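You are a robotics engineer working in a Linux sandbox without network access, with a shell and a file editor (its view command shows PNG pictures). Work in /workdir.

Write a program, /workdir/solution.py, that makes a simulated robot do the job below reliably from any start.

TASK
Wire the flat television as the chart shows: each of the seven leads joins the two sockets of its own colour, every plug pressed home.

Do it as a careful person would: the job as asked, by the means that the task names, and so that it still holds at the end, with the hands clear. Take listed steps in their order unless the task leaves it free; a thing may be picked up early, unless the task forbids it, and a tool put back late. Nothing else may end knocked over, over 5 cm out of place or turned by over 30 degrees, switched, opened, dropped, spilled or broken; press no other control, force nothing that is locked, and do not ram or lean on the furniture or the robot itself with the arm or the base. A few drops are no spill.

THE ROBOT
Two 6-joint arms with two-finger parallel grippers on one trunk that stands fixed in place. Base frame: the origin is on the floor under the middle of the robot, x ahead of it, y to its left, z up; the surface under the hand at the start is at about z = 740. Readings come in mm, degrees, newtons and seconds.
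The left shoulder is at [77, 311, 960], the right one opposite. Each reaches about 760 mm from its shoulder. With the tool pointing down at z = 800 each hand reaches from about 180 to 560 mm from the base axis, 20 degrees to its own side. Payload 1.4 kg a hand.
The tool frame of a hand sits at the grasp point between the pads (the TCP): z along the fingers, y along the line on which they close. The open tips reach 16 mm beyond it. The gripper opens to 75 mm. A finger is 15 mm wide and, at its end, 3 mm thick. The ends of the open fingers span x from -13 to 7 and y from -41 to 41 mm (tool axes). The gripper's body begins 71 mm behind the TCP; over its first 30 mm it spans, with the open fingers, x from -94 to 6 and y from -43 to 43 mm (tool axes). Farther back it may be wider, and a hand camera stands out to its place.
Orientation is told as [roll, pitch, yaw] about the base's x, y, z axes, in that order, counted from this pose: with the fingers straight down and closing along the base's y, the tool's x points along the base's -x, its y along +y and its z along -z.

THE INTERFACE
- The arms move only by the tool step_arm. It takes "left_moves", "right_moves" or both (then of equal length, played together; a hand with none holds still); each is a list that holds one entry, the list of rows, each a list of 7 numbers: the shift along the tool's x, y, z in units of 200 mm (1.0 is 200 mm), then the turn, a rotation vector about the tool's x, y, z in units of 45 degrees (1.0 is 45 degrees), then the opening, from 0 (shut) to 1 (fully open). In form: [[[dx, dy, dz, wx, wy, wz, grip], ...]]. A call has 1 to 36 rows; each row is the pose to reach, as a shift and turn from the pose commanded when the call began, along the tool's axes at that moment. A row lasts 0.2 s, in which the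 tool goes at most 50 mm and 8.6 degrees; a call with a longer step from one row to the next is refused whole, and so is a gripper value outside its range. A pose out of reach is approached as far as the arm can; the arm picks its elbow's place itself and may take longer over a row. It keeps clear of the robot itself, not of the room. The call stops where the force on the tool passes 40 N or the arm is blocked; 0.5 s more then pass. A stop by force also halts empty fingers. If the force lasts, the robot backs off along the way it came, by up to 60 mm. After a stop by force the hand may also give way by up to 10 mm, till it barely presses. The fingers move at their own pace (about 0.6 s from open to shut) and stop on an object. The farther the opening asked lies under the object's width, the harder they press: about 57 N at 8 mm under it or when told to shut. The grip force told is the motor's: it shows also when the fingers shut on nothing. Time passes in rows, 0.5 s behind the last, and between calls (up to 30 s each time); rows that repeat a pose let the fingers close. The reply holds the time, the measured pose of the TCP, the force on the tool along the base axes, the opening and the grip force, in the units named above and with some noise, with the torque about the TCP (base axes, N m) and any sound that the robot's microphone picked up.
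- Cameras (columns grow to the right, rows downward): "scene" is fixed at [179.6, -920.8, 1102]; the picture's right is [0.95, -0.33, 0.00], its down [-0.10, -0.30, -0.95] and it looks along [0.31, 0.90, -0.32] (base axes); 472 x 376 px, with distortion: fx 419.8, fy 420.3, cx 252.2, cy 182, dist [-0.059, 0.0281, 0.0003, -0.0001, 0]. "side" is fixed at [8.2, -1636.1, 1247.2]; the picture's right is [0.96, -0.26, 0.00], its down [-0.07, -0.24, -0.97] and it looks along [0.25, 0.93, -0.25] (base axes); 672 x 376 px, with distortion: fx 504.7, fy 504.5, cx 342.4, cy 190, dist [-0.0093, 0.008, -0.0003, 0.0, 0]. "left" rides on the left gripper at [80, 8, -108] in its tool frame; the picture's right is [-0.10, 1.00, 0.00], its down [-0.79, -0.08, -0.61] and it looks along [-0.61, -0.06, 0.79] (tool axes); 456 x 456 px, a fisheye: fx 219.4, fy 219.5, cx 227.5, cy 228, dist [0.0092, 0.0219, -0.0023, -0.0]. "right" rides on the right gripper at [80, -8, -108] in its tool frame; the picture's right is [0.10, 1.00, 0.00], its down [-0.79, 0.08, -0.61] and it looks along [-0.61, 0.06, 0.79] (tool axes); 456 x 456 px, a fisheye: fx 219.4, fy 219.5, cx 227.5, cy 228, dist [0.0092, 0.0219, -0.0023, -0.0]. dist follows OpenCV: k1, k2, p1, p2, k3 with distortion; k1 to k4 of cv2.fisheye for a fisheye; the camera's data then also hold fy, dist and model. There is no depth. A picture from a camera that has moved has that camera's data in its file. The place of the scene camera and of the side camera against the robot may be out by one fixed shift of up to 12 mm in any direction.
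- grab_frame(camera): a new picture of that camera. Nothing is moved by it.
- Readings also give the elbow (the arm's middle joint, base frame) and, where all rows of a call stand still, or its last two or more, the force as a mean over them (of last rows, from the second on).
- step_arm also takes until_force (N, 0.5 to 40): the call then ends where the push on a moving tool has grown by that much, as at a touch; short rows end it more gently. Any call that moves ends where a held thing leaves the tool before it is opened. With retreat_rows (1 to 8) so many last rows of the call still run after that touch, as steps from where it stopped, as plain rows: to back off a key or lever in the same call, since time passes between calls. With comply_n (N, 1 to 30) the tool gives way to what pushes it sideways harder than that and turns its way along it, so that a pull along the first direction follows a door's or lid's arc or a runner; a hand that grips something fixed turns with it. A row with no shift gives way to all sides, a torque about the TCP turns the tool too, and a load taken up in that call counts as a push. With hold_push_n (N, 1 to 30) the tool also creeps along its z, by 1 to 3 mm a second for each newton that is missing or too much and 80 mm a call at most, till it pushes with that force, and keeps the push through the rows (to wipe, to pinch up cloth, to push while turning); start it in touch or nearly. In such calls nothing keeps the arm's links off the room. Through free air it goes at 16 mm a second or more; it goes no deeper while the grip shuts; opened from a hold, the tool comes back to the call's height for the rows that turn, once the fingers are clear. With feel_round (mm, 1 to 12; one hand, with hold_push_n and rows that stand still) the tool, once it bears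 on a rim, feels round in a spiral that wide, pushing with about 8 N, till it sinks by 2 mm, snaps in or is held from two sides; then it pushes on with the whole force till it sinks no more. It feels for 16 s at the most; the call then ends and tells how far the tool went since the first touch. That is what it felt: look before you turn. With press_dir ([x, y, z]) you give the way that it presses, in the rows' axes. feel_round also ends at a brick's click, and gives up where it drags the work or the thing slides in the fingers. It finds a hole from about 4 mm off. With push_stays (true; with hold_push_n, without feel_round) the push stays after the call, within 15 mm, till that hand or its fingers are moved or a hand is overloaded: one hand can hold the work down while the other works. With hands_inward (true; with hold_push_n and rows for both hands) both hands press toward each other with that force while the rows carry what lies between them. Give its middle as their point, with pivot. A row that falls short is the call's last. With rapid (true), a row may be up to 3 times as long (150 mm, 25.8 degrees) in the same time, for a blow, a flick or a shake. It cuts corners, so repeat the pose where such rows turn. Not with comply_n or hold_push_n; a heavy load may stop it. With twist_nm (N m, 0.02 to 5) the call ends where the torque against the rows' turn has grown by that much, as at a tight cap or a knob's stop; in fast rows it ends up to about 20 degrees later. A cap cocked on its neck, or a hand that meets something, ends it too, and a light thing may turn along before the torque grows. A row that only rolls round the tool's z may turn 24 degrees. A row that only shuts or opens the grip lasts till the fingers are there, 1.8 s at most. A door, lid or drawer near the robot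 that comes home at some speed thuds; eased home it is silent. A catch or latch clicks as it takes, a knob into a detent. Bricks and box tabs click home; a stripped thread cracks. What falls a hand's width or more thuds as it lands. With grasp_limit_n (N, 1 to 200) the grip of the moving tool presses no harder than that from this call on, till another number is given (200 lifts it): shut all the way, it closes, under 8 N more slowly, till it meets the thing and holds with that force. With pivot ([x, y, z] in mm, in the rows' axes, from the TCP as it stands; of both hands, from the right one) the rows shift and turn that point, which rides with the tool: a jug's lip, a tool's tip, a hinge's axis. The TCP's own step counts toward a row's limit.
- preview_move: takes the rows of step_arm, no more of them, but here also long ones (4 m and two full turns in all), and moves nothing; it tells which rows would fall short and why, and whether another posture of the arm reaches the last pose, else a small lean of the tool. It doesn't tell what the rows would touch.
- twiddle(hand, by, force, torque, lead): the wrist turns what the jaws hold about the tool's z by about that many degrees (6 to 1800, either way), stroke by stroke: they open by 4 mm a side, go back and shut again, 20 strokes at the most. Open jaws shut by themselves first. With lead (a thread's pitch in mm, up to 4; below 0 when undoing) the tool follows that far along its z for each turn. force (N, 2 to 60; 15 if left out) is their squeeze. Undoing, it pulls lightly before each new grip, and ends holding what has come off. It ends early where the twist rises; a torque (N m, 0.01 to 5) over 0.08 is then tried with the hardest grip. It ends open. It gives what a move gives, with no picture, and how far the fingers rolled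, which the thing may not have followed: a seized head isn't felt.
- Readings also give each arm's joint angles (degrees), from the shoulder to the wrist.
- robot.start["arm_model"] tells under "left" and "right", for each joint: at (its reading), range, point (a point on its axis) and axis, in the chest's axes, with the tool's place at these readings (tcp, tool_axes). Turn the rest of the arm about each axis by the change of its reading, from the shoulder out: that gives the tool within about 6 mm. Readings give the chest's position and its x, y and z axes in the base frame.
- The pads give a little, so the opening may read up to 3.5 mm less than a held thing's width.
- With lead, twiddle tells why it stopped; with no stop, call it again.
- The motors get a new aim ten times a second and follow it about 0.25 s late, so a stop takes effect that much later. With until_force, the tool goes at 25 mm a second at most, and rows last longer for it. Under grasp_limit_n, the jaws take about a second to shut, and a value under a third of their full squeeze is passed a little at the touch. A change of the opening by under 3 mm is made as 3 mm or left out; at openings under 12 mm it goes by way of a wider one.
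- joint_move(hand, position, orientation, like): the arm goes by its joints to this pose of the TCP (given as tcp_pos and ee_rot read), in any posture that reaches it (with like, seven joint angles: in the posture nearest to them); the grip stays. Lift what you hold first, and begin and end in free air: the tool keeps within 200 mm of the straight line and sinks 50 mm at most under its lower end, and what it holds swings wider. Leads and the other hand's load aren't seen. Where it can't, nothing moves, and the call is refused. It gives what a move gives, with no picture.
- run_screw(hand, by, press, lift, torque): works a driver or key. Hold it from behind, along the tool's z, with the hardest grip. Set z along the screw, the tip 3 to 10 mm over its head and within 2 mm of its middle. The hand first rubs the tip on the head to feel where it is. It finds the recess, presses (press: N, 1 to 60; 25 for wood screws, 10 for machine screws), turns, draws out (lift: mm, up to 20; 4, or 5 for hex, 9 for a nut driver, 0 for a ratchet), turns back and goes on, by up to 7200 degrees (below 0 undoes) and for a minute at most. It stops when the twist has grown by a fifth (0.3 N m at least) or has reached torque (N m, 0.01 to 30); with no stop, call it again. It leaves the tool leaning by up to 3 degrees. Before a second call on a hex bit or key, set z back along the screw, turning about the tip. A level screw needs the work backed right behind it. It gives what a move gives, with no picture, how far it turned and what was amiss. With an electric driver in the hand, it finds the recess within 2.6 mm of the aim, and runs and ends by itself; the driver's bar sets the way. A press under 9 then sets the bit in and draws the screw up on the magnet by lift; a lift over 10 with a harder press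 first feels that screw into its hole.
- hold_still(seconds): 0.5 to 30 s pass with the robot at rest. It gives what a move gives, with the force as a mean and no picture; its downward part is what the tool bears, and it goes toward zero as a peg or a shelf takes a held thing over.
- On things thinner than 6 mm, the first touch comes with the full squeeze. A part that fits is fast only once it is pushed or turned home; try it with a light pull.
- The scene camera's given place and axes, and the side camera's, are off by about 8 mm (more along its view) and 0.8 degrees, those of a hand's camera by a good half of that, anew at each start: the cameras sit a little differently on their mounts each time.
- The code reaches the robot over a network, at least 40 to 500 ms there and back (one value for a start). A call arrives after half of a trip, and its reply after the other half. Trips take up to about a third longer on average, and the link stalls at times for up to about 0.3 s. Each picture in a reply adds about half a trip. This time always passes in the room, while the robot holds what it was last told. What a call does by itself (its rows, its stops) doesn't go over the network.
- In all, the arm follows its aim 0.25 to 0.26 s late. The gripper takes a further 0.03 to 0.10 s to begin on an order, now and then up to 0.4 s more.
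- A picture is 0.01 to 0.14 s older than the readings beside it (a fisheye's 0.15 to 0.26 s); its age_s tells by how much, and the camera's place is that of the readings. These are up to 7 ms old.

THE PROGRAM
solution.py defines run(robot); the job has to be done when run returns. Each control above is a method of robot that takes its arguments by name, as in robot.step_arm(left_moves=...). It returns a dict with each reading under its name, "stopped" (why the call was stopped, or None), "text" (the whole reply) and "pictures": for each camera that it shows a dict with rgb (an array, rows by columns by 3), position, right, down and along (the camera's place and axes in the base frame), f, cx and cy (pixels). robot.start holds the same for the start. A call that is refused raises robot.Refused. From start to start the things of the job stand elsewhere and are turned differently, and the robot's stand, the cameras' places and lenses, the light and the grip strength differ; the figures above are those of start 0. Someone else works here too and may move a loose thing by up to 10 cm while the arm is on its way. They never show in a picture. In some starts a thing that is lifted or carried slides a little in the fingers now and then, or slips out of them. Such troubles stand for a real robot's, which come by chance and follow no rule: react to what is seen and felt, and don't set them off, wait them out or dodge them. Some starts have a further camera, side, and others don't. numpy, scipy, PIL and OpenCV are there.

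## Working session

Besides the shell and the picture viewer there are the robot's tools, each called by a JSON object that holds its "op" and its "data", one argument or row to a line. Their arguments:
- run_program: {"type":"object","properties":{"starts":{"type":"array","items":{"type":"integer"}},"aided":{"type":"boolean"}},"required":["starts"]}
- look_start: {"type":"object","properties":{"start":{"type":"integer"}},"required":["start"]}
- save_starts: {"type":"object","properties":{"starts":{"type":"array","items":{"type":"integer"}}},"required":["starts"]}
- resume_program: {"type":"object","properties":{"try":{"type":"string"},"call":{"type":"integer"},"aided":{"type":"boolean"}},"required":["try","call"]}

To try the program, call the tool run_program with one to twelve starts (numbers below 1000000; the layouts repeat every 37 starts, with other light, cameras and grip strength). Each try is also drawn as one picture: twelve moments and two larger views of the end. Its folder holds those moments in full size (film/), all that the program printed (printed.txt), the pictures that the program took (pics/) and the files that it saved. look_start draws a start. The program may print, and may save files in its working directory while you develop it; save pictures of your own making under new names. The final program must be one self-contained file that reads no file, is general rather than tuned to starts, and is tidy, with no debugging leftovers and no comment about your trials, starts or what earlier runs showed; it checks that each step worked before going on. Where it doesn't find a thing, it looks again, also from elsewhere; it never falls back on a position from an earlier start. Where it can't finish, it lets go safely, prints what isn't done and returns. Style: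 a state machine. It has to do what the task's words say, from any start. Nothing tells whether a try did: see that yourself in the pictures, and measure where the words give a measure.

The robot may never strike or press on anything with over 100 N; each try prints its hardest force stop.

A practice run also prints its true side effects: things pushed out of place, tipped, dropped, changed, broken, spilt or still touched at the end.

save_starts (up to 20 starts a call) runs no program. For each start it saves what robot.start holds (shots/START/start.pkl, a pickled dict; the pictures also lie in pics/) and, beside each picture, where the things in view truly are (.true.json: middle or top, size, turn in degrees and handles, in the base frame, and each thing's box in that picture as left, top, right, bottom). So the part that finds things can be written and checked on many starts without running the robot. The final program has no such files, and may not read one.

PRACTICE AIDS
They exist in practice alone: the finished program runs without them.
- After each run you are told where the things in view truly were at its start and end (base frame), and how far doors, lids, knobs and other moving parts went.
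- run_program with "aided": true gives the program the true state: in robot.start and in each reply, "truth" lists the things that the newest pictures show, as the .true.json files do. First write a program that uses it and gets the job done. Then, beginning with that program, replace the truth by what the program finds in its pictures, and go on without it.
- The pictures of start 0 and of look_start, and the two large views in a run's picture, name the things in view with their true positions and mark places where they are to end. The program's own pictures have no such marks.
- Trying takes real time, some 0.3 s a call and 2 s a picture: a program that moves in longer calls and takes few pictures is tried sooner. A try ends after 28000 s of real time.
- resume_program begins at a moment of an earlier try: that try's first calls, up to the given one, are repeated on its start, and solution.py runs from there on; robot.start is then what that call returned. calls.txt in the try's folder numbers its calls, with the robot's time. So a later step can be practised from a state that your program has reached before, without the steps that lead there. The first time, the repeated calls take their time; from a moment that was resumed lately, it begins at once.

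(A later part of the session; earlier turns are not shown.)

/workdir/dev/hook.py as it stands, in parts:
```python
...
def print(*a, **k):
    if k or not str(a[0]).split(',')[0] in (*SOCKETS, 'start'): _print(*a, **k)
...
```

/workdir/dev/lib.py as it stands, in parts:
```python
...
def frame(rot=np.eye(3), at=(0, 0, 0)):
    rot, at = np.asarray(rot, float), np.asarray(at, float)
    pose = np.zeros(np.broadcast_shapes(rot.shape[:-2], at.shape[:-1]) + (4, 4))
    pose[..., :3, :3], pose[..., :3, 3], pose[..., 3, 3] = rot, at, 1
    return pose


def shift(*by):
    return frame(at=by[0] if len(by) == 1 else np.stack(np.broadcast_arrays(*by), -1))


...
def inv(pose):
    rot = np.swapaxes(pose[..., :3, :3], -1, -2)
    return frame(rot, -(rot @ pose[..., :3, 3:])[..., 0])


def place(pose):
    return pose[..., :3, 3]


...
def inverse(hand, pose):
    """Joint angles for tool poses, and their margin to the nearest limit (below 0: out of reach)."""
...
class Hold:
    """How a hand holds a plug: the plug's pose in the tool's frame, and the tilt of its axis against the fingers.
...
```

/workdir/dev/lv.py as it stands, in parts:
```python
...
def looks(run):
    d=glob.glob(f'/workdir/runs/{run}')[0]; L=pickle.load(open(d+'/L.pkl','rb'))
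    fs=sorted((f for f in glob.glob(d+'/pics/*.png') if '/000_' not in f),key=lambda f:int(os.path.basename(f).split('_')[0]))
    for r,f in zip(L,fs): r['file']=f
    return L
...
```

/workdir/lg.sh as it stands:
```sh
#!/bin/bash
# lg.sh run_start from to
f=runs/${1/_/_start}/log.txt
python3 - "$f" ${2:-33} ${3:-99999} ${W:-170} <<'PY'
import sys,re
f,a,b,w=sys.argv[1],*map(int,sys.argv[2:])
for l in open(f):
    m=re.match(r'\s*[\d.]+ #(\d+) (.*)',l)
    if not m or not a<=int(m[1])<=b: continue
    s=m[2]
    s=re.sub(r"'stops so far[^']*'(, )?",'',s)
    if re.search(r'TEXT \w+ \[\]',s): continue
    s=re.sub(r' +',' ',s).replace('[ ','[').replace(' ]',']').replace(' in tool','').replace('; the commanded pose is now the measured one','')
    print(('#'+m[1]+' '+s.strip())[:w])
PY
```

```bash
cd /workdir && W=125 ./lg.sh 030_4 522 592 | grep -v "opt \|gripcost" | sed 's/ err.*$//' | cut -c1-100 | head -48; R=228 S=330 RAW=1 N=4 python dev/lv.py 030_4:540,544,562,566,770,790,1216,1238
```

```text
#522 plug l 0.89 [2.5 -0.3 15.4] 53 -89 d [-0.3 -0.1 0.5 1. -0.6 1.3]
#522 TAKE_HANGING red right 52 ('left', ('red', 0), -90, False) {'right': (123, 3, 'n'), 'left': (53
#522 offer 0.45 [319. 71. 1097.] [-35. 29. 72.]
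#522 lower right [324. -110. 955.] [98. 68. 4.]
#524 grip right 44.0 gap 44.0 z [316.7 -117.2 956.4]
#528 plug r 0.72 [-20. -2. 84.8] 47 83 d [7.3 -7. -26.4 8.1 2.2 -38.]
#530 plug r 0.84 [-1. -5. 67.5] 47 -7 d [-4.2 10.4 -4.8 -3. -2.2 -2.1]
#530 offer 0.52 [310. 76. 1090.] [-42. 28. 54.]
#533 plug r 0.84 [-11.7 5.9 98.9] 54 -76 d [-3.3 -8.3 -8. -1.1 -0.5 13.7]
#535 plug r 0.74 [13.5 -1.9 78.6] 53 13 d [13.8 6.8 -2.4 -0.1 1.3 -0.1]
#537 plug r 0.75 [22. 5.8 51.3] 54 13 d [-0.2 -0.3 -0.7 0.5 1.1 0.1]
#539 plug r 0.66 [11.8 -0.4 37.3] 53 12 d [-1.2 0.3 -0.1 0.4 0. -0.]
#541 plug r 0.71 [11.3 2.4 27.5] 51 11 d [-0.8 -0.4 0.4 0.4 1. -0.5]
#543 plug r 0.69 [8.9 3.3 28.6] 51 10 d [-0. -0.4 0.5 0.3 0.5 -0.5]
#545 plug r 0.71 [8.3 3.6 28.4] 51 10 d [0.2 -0.2 -0. 0. 0.7 -0.1]
#547 plug r 0.70 [9.3 3.6 29.1] 50 10 d [0.5 -0.4 0.9 0.6 2.4 0.5]
#547 SETBACK the fingers do not get round the plug
#547 RECOVER red right {'left': (53, 2, 'n')}
#548 TAKE_HANGING red right 52 ('right', ('red', 0), 90, False) {'left': (53, 2, 'n')}
#548 offer 0.47 [325. 48. 1095.] [-46. 29. 70.]
#551 plug r 0.83 [-25.9 -6.3 94.7] 46 83 d [-4.4 -17. -23.8 6.1 0.5 -36.4]
#553 plug r 0.70 [2.5 -40. 89.8] 51 43 d [7.8 5. -2.2 -1. 0.8 1.]
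#555 plug r 0.87 [4.2 -5.4 64.8] 51 -88 d [-8.7 -1. 1.6 1.1 0.9 0.5]
#557 plug r 0.84 [-2.8 -6.7 47.5] 52 90 d [0.6 1.7 -0.5 -1. -0.2 -1.7]
#559 plug r 0.77 [6.6 -2.5 31.7] 55 89 d [-0.3 2.5 -0.2 -2.9 -0.5 -0.9]
#561 plug r 0.84 [9.1 -1.9 21.9] 54 -89 d [0.1 -1. 0.1 -0.3 0.5 1.4]
#563 plug r 0.83 [12.8 -2.3 20.5] 53 -89 d [0.2 -0.6 0.6 1.1 0.1 0.3]
#565 plug r 0.84 [10.4 -0.3 20.3] 53 -89 d [0.1 0.5 -0.2 0.3 -0.2 -0.2]
#567 plug r 0.84 [11.1 -0.2 18.1] 57 88 d [-0.1 2.3 -0.2 -3.3 -0.3 -2.5]
#567 SETBACK the fingers do not get round the plug
#567 RECOVER red right {'left': (53, 2, 'n')}
#568 TAKE_HANGING red right 52 ('left', ('red', 0), -90, False) {'left': (53, 2, 'n')}
#568 offer 0.46 [309. 9. 1095.] [-47. 30. 64.]
#571 plug r 0.77 [7.2 -1.1 85.8] 49 84 d [-4.2 -8.8 -22.7 7.2 0.7 -36.7]
#573 plug r 0.87 [-1.5 6.8 67.] 49 -9 d [-3.2 11.1 -2.8 -2.5 -1.7 -4.]
#573 offer 0.54 [321. 116. 1093.] [-20. 30. 75.]
#576 plug r 0.82 [6.8 4.1 86.5] 52 -82 d [-1.9 -1.1 -8.8 1.5 0.5 7.5]
#578 plug r 0.83 [9.4 -11.7 82.9] 53 8 d [11.6 6.2 -2.2 -2.1 0.2 -1.4]
#580 plug r 0.74 [18.6 -4.7 53.2] 54 13 d [-0.5 -1.5 -0.4 -0. 0.7 1.4]
#582 plug r 0.82 [12. 1.7 42.3] 56 11 d [0.4 -0.5 0.6 -0.4 -3.1 -0.1]
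#584 plug r 0.76 [10.5 3.7 27.4] 52 10 d [-2.4 0.3 -0.7 0. 0.6 -1.1]
#586 plug r 0.78 [10.5 4.2 31.1] 52 10 d [0.2 -0.3 0.5 0. 0.8 0.1]
#588 plug r 0.76 [9.5 4. 30.3] 52 10 d [-0.4 0.1 0.4 0.2 -0. -0.1]
#590 plug r 0.74 [8.3 4.6 31.2] 50 10 d [0.8 -0.7 0.4 0.4 1.9 0.1]
#590 SETBACK the fingers do not get round the plug
#590 RECOVER red right {'left': (53, 2, 'n')}
#591 TAKE_HANGING red right 52 ('right', ('red', 0), 90, False) {'left': (53, 2, 'n')}
#591 offer 0.43 [333. 46. 1112.] [-36. 32. 73.]Traceback (most recent call last):
  File "/workdir/dev/lv.py", line 26, in <module>
    sheet(ims,int(os.environ.get('N',4)))
    ~~~~~^^^^^^^^^^^^^^^^^^^^^^^^^^^^^^^^
  File "/workdir/dev/u.py", line 21, in sheet
    h=max(i.shape[0] for i in ims); w=max(i.shape[1] for i in ims)
ValueError: max() iterable argument is empty
```

View /workdir/v/a.png

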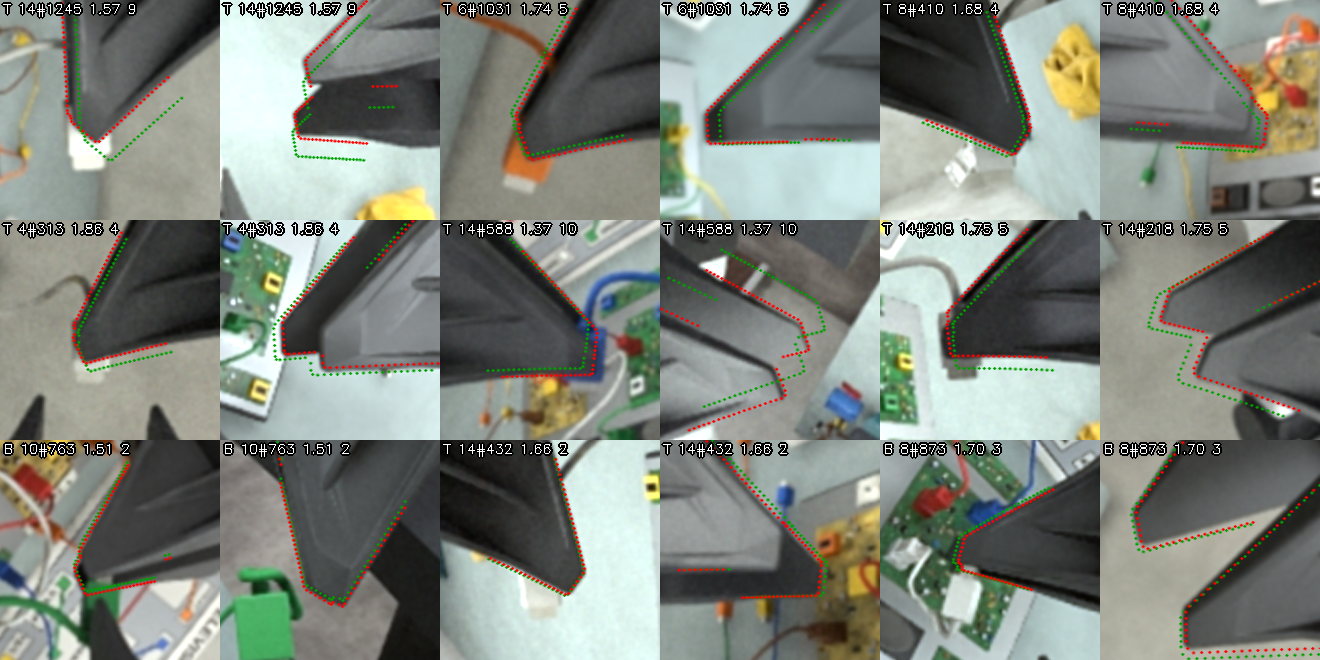

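```bash
cd /workdir && grep -E "#(54[2-7]|56[4-7]) " runs/030_start4/log.txt | cut -c1-200 | head -20; grep -E "^ *(544|546|566)\b" runs/030_start4/calls.txt | cut -c1-400; cd dev; python - <<'E'
from lv import *
L=looks('030_start4')
for r in L:
    if r['n'] in (539,541,543,545,547,561,563,565,567,588,590) :
        f=[f for f in r['fits'] if f[0]=='plug'][-1]; q=inverse(r['h'],r['tool'])[0]
        hold=Hold(inv(r['tool'])@f[4]); goal=frame(r['tool'][:3,:3],place(f[4]))@shift(-2,0,-14.5)
        print(r['n'],r['h'],place(r['tool']).round(),q.round(1),(inverse(r['h'],goal)[0]-q).round(1))
E
grep -m1 "'left': array" runs/030_start4/log.txt | cut -c60-; grep -m1 "'left': array" /workdir/runs/030_start4/log.txt | cut -c60-
```

```text
1082.2 #543    plug r 0.69 in tool [ 8.9  3.3 28.6] 51 10 d [-0.  -0.4  0.5  0.3  0.5 -0.5] err [ 6.6 -1.   2.2]
1085.4 #545    plug r 0.71 in tool [ 8.3  3.6 28.4] 51 10 d [ 0.2 -0.2 -0.   0.   0.7 -0.1] err [ 5.8 -2.   2.3]
1088.7 #547    plug r 0.70 in tool [ 9.3  3.6 29.1] 50 10 d [ 0.5 -0.4  0.9  0.6  2.4  0.5] err [ 6.7 -1.9  1.4]
1088.7 #547 SETBACK the fingers do not get round the plug
1088.7 #547 RECOVER red right   {'left': (53, 2, 'n')}
1121.7 #565    plug r 0.84 in tool [10.4 -0.3 20.3] 53 -89 d [ 0.1  0.5 -0.2  0.3 -0.2 -0.2] err [ 5.1  4.4 -0.2]
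1125.0 #567    plug r 0.84 in tool [11.1 -0.2 18.1] 57 88 d [-0.1  2.3 -0.2 -3.3 -0.3 -2.5] err [ 3.2  2.8 -0.1]
1125.0 #567 SETBACK the fingers do not get round the plug
1125.0 #567 RECOVER red right   {'left': (53, 2, 'n')}
544 1085.4 s step_arm
546 1088.7 s step_arm
566 1125.0 s step_arm
539 right [273.  24. 936.] [ 73.9  22.6  96.4  60.3 147.   94.1] [-2.2  0.7  4.  -8.  -0.1 -3.9]
541 right [280.  20. 930.] [ 72.5  22.5  97.7  58.1 146.3  93.2] [-0.9  1.3  1.6 -4.3 -0.  -1.6]
543 right [278.  20. 928.] [ 72.7  22.9  97.3  58.8 145.8  93.6] [-1.2  1.3  1.4 -4.5 -0.  -2.2]
545 right [278.  20. 927.] [ 72.6  22.9  97.4  58.7 145.7  93.4] [-1.2  1.3  1.3 -4.3 -0.  -2.2]
547 right [279.  20. 928.] [ 72.6  23.   97.3  58.7 145.8  93.6] [-1.3  1.3  1.4 -4.6 -0.  -2.2]
561 right [291.   4. 922.] [ 58.1  -5.9 141.6 -12.1 104.    6.5] [-0.6  1.9  1.  -3.  -0.5 -0.3]
563 right [293.   7. 924.] [ 58.   -5.5 141.6 -13.5 103.8   6.1] [-0.5  1.6  1.9 -3.6 -0.5 -0.3]
565 right [293.   4. 922.] [ 57.9  -5.5 141.7 -13.1 104.1   6. ] [-0.2  1.6  1.3 -3.  -0.2 -0.1]
567 right [293.   4. 921.] [ 57.9  -5.4 141.7 -13.2 104.3   6.2] [-0.   1.1  1.7 -2.7 -0.  -0. ]
588 right [287.  63. 924.] [ 73.3  30.6  87.   58.7 146.1  90.4] [-1.3  1.5  1.2 -4.5 -0.1 -2.2]
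590 right [287.  63. 924.] [ 73.3  30.7  86.8  58.9 145.8  90.8] [-1.4  1.5  1.1 -4.7 -0.1 -2.5]
low', 'brown'] {'left': array([-0.7, -0.1,  0.5,  1. , -0.2,  1.5]), 'right': array([ 0.5, -0.3,  0.4, -0.4,  0.8,  2. ])}grep: runs/030_start4/log.txt: No such file or directory
```

```bash
cd /workdir && grep -E "TEXT|REFUS|efused" runs/030_start*/log.txt | grep -v "heard: snap'\]\|heard: pop'\]\|heard: thud'\]" | sed 's/runs.030_start//; s/.log.txt//' | cut -c1-330 | head -40; grep -n "def call\|TEXT" dev/hook.py | cut -c1-260
```

```text
1: 165.1 #72    TEXT step_arm ['heard: snap', 'stopped in row 2 (right hand): the force on the tool passed its limit at 40 N (the readings are from after the stop); the commanded pose is now the measured one']
1: 193.2 #86    TEXT step_arm ['heard: snap', 'stopped in row 5 (left hand): the force on the tool passed its limit at 40 N (the readings are from after the stop); the commanded pose is now the measured one']
1: 428.0 #206    TEXT step_arm ['heard: snap', 'stopped in row 6 (right hand): the arm was blocked; the commanded pose is now the measured one']
1: 814.0 #387    TEXT step_arm ["left hand out of reach, approached as far as the arm can: row 9 (row 9: the arm would meet the robot's body; short by 6.0 mm and 8.0 degrees)"]
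1: 821.6 #391    TEXT step_arm ["left hand out of reach, approached as far as the arm can: row 2 (row 2: the arm would meet the robot's body; short by 4.0 mm and 7.0 degrees)"]
1:1564.8 #745    TEXT step_arm ["left hand out of reach, approached as far as the arm can: row 18 (row 18: the arm would meet the robot's body; short by 6.0 mm and 3.0 degrees)"]
1:1654.6 #778    TEXT step_arm ["left hand out of reach, approached as far as the arm can: row 12 (row 12: the arm would meet the robot's body; short by 4.0 mm and 3.0 degrees)"]
1:2514.1 #1143    TEXT step_arm ["left hand out of reach, approached as far as the arm can: row 8 (row 8: the arm would meet the robot's body; short by 6.0 mm and 4.0 degrees)"]
10: 216.2 #111    TEXT step_arm ['heard: snap', 'stopped in row 22 (left hand): the arm was blocked; the commanded pose is now the measured one']
10: 356.7 #184    TEXT step_arm ['heard: snap', 'stopped in row 22 (left hand): the arm was blocked; the commanded pose is now the measured one']
10: 419.6 #218    TEXT step_arm ['stopped in row 6 (left hand): the arm was blocked (hand on something outside); the commanded pose is now the measured one']
10: 422.8 #220    TEXT step_arm ['heard: snap', 'stopped in row 18 (left hand): the arm was blocked (hand on something outside); the commanded pose is now the measured one']
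10: 661.0 #334    TEXT step_arm ['stopped in row 6 (left hand): the arm was blocked; the commanded pose is now the measured one']
10: 664.3 #336    TEXT step_arm ['heard: snap', 'stopped in row 18 (left hand): the arm was blocked; the commanded pose is now the measured one']
10:1045.2 #558    TEXT step_arm ['stopped in row 8 (right hand): the arm was blocked; the commanded pose is now the measured one']
10:1085.9 #583    TEXT step_arm ['heard: snap', 'stopped in row 6 (right hand): the force on the tool passed its limit at 40 N (the readings are from after the stop); the commanded pose is now the measured one']
10:1372.9 #733    TEXT step_arm ['heard: snap', 'stopped in row 6 (right hand): the arm was blocked; the commanded pose is now the measured one']
10:1453.5 #779    TEXT step_arm ['left hand out of reach, approached as far as the arm can: row 3 (row 3: joint 4 at its end (1 is at the shoulder); short by 6.0 mm and 1.0 degrees)']
10:1475.5 #790    TEXT step_arm ['stopped in row 7 (right hand): the arm was blocked; the commanded pose is now the measured one']
12:1332.7 #714    TEXT step_arm ['heard: pop, thud']
14: 375.4 #186    TEXT step_arm ['heard: snap', 'stopped in row 6 (right hand): the arm was blocked; the commanded pose is now the measured one']
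14:1487.8 #789    TEXT step_arm ['heard: snap', 'stopped in row 6 (left hand): the force on the tool passed its limit at 40 N (the readings are from after the stop); the commanded pose is now the measured one']
14:2333.1 #1180    TEXT step_arm ['heard: snap', 'stopped in row 6 (left hand): the force on the tool passed its limit at 40 N (the readings are from after the stop); the commanded pose is now the measured one']
14:2373.2 #1204    TEXT step_arm ['right hand out of reach, approached as far as the arm can: row 30 (row 30: joint 4 at its end (1 is at the shoulder); short by 8.0 mm and 1.0 degrees)']
2:1476.5 #679    TEXT step_arm ['heard: snap', 'stopped in row 6 (left hand): the force on the tool passed its limit at 40 N (the readings are from after the stop); the commanded pose is now the measured one']
2:2296.6 #1018    TEXT step_arm ['right hand out of reach, approached as far as the arm can: row 3 (row 3: the arm would meet the other arm; short by 13.0 mm and 5.0 degrees)']
2:2509.0 #1113    TEXT step_arm ['heard: snap', 'stopped in row 6 (right hand): the arm was blocked; the commanded pose is now the measured one']
4: 442.1 #216    TEXT step_arm ['heard: snap', 'stopped in row 6 (left hand): the arm was blocked; the commanded pose is now the measured one']
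4: 447.8 #219    TEXT step_arm ["left hand out of reach, approached as far as the arm can: row 1 (row 1: the arm can't take that pose from this posture; short by 0.0 mm and 3.0 degrees)"]
6: 762.5 #350    TEXT step_arm ['heard: snap', 'stopped in row 14 (left hand): the arm was blocked; the commanded pose is now the measured one']
6: 835.1 #384    TEXT step_arm ['right hand out of reach, approached as far as the arm can: row 2 (row 2: the arm would meet the other arm; short by 18.0 mm and 5.0 degrees)']
6: 840.1 #386    TEXT step_arm ['right hand out of reach, approached as far as the arm can: row 2 (row 2: the arm would meet the other arm; short by 24.0 mm and 3.0 degrees)']
6: 845.4 #389    TEXT step_arm ['left hand out of reach, approached as far as the arm can: row 1 (row 1: the arm would meet the other arm; short by 21.0 mm and 4.0 degrees)', 'the right forearm leant on something, up to 5 N']
6: 848.5 #390    TEXT joint_move ['the right forearm leant on something, up to 4 N']
6: 849.5 #391    TEXT joint_move ['the right forearm leant on something, up to 4 N']
6: 850.5 #392    TEXT step_arm ['left hand out of reach, approached as far as the arm can: row 1 (row 1: the arm would meet the other arm; short by 6.0 mm and 1.0 degrees)', 'right hand out of reach, approached as far as the arm can: row 1 (row 1: the arm would meet the other arm; short by 16.0 mm and 3.0 degrees)', 'the right f
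6:1747.2 #760    TEXT step_arm ['heard: snap', 'stopped in row 6 (right hand): the arm was blocked; the commanded pose is now the measured one']
6:2203.2 #984    TEXT step_arm ['stopped in row 2 (right hand): the held thing left the tool; the commanded pose is now the measured one']
8: 188.9 #90    TEXT step_arm ['heard: snap', 'stopped in row 22 (left hand): the arm was blocked; the commanded pose is now the measured one']
8: 222.9 #106    TEXT step_arm ['stopped in row 22 (right hand): the arm was blocked; the commanded pose is now the measured one']
18:            if odd and n != 'grab_frame': log('   TEXT', n, odd)
```

```bash
cd /workdir && f(){ W=150 ./lg.sh $1 $2 $3 | grep -v "gripcost\|plug [lr]\|TEXT" | cut -c1-150; }; f 030_1 386 392; f 030_1 744 746; f 030_1 774 779; f 030_1 1139 1144; f 030_6 383 394; sed -n 1,22p dev/hook.py | cut -c1-240
```

```text
#386 rise lag [4.9 6.3]
#386 TAKE_OVER green right 52 ('right', ('green', 1), 90, False) {'left': (-91, 11, 'n')}
#386 opt 6 0.4 [247.4 45.6 943.8 -100.5 76.2 -138.3] 0.2
#386 opt 6 0.34 [268.4 37.4 933.8 -123.1 68.6 138.1] 0.2
#386 opt 6 0.42 [273.7 85.9 949.1 -72.3 73.7 -130.7] 0.2
#386 opt 6 11.25 [370.4 74.3 957.1 -40.8 19.9 -33.3] 0.2
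#386 pass 0.28 [225. 153. 920.] [-99. 68. 132.] [107. 86. 42.]
#389 SETBACK a move was stopped (out of reach)
#389 RECOVER green right {'left': (-91, 11, 'n')}
#390 TAKE_OVER green right 52 ('right', ('green', 1), 90, False) {'left': (-91, 11, 'n')}
#390 opt 6 11.33 [301.1 -60.7 901.4 -105.6 14.1 -87.7] 0.2
#390 opt 6 12.4 [327.7 -36. 947. -16.5 26. 1.8] 0.1
#390 opt 6 1.88 [210.1 108.5 914.5 -97.6 78.2 192.6] 0.2
#390 pass 0.18 [240. 117. 940.] [-106. 59. 145.] [93. 89. 28.]
#744 TAKE_HANGING orange left 52 ('left', ('orange', 1), -90, False) {'right': (-90, 11, 'w')}
#744 opt 6 0.54 [338.1 84.8 1108.6 104.2 64.6 146.6] 0.6
#744 opt 6 0.89 [437.6 116.5 1093.5 27.7 41.1 -270.1] 0.5
#744 opt 6 0.81 [366.8 -210. 1175.4 46.2 55.4 12.9] 0.6
#744 offer 0.54 [338. 85. 1109.] [104. 65. 147.]
#774 opt 6 1.06 [300.4 115.9 1150.7 75.9 57.7 24.2] 1.0
#774 offer 1.06 [300. 116. 1151.] [76. 58. 24.]
#779 SETBACK a move was stopped (out of reach)
#779 RECOVER orange left {'right': (-90, 11, 'w')}
#1139 TAKE_HANGING white left 52 ('left', ('white', 1), -90, False) {'right': (-71, 13, 'w')}
#1139 opt 6 0.64 [326.3 71.8 1080.4 83.7 33.7 141.9] 0.6
#1139 opt 6 0.64 [407.2 -117.3 1098. 56.1 38.5 -222.8] 0.6
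#1139 opt 6 0.67 [343. -26.2 1134.1 45.7 46.2 113.] 0.6
#1139 offer 0.64 [326. 72. 1080.] [84. 34. 142.]
#1144 SETBACK a move was stopped (out of reach)
#1144 RECOVER white left {'right': (-71, 13, 'w')}
#383 TAKE_OVER yellow left -90 ('right', ('yellow', 1), 90, False) {'left': (88, 8, 'n'), 'right': (64, 5, 'n')}
#383 opt 6 0.38 [389.6 72. 1146.8 59.5 47. 95.3] 0.5
#383 opt 6 0.39 [408.9 -46. 1163. 2.3 51.8 -92.5] 0.4
#383 opt 6 0.47 [352.9 15.8 1111.7 21.4 39.4 68.3] 0.4
#383 offer 0.38 [390. 72. 1147.] [60. 47. 95.]
#383 lower left [301. 70. 960.] [23. 65. 10.]
#383 opt 14 0.37 0.5
#385 SETBACK a move was stopped (out of reach)
#385 RECOVER yellow left {'left': (88, 8, 'n'), 'right': (64, 5, 'n')}
#385 TAKE_OVER yellow left -90 ('right', ('yellow', 1), 90, False) {'left': (88, 8, 'n'), 'right': (64, 5, 'n')}
#385 opt 6 0.35 [421.4 -43.6 1134.7 60.3 38.6 -81.4] 0.4
#385 opt 6 0.39 [347.2 -68. 1154.9 47.8 55. -93.4] 0.4
#385 opt 6 0.38 [292.9 -38.2 1163.2 50.8 50.5 104.8] 0.4
#385 offer 0.35 [421. -44. 1135.] [60. 39. -81.]
#385 lower left [327. -43. 933.] [16. 66. 5.]
#388 SETBACK a move was stopped (out of reach)
#388 RECOVER yellow left {'left': (88, 8, 'n'), 'right': (64, 5, 'n')}
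#388 TAKE_OVER yellow left -90 ('right', ('yellow', 1), 90, False) {'left': (88, 8, 'n'), 'right': (64, 5, 'n')}
#388 opt 6 0.35 [370.1 18.8 1144.4 24.4 40.4 90.6] 0.5
#388 opt 6 0.47 [386.6 -82.4 1131.9 29.2 51.8 -64.2] 0.5
#388 opt 6 0.48 [340.3 -172.9 1142.1 28.6 38.7 91.8] 0.4
#388 offer 0.35 [370. 19. 1144.] [24. 40. 91.]
#388 lower left [304. 3. 942.] [14. 70. 6.]
#391 SETBACK a move was stopped (out of reach)
#391 RECOVER yellow left {'left': (88, 8, 'n'), 'right': (64, 5, 'n')}
#391 TAKE_OVER yellow left -90 ('right', ('yellow', 0), 90, False) {'left': (88, 8, 'n'), 'right': (64, 5, 'n')}
#391 opt 6 0.35 [381.8 -49. 1145.7 45.1 38.9 -86.3] 0.5
#391 opt 6 0.4 [429.9 -62.2 1126.1 38.9 48.1 -76.8] 0.5
#391 opt 6 0.46 [319.4 -52.8 1117.7 42.8 34.7 -0.4] 0.4
#391 offer 0.35 [382. -49. 1146.] [45. 39. -86.]
#391 lower left [293. -24. 942.] [10. 65. 10.]
#394 SETBACK a move was stopped (out of reach)
#394 RECOVER yellow left {'left': (88, 8, 'n'), 'right': (64, 5, 'n')}
#394 LAY_DOWN yellow left ('right', ('yellow', 0), 90, False) {'left': (88, 8, 'n'), 'right': (64, 5, 'n')}
#394 opt 6 0.33 [361. 35.2 1121.7 -63.3 38.9 9.3] 0.5
#394 opt 6 0.32 [379.5 16.1 1116.2 -44.7 36.8 31.2] 0.5
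#394 opt 6 0.38 [418.3 43.1 1165.9 -21.3 46. -72.3] 0.4
#394 offer 0.32 [379. 16. 1116.] [-45. 37. 31.]
#394 lower right [361. -2. 917.] [-2. 60. -1.]


# ---- development hooks
import pickle, time, traceback
np.set_printoptions(precision=1, suppress=True, linewidth=200)
LOGF = open('log.txt', 'w'); LOOKS = []; J = [None]; NCALL = [0]; CAP = [99999]; WALL = Counter()
def log(*a):
    t = J[0].arms.reading['time_s'] if J[0] else 0
    print(f'{t:6.1f} #{NCALL[0]}', *a, file=LOGF, flush=True)
class Proxy:
    def __init__(s, r): s.r = r; s.start = r.start; s.Refused = r.Refused; s.truth = r.start.get('truth')
    def __getattr__(s, n):
        def f(**k):
            if NCALL[0] >= CAP[0]: raise KeyError('cap')
            t0 = time.time(); rep = getattr(s.r, n)(**k); NCALL[0] += 1; WALL[n] += time.time() - t0; WALL['n' + n] += 1
            if rep.get('truth'): s.truth = rep['truth']
            odd = [l for l in rep['text'].split('\n') if l and not l.startswith(('time_s', 'left_', 'right_', 'chest', 'stops so far', 'left joints allow', 'right joints allow', 'head pan'))]
            if odd and n != 'grab_frame': log('   TEXT', n, odd)
            return rep
        return f
_look = Arms.look
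def look(s, h):
```

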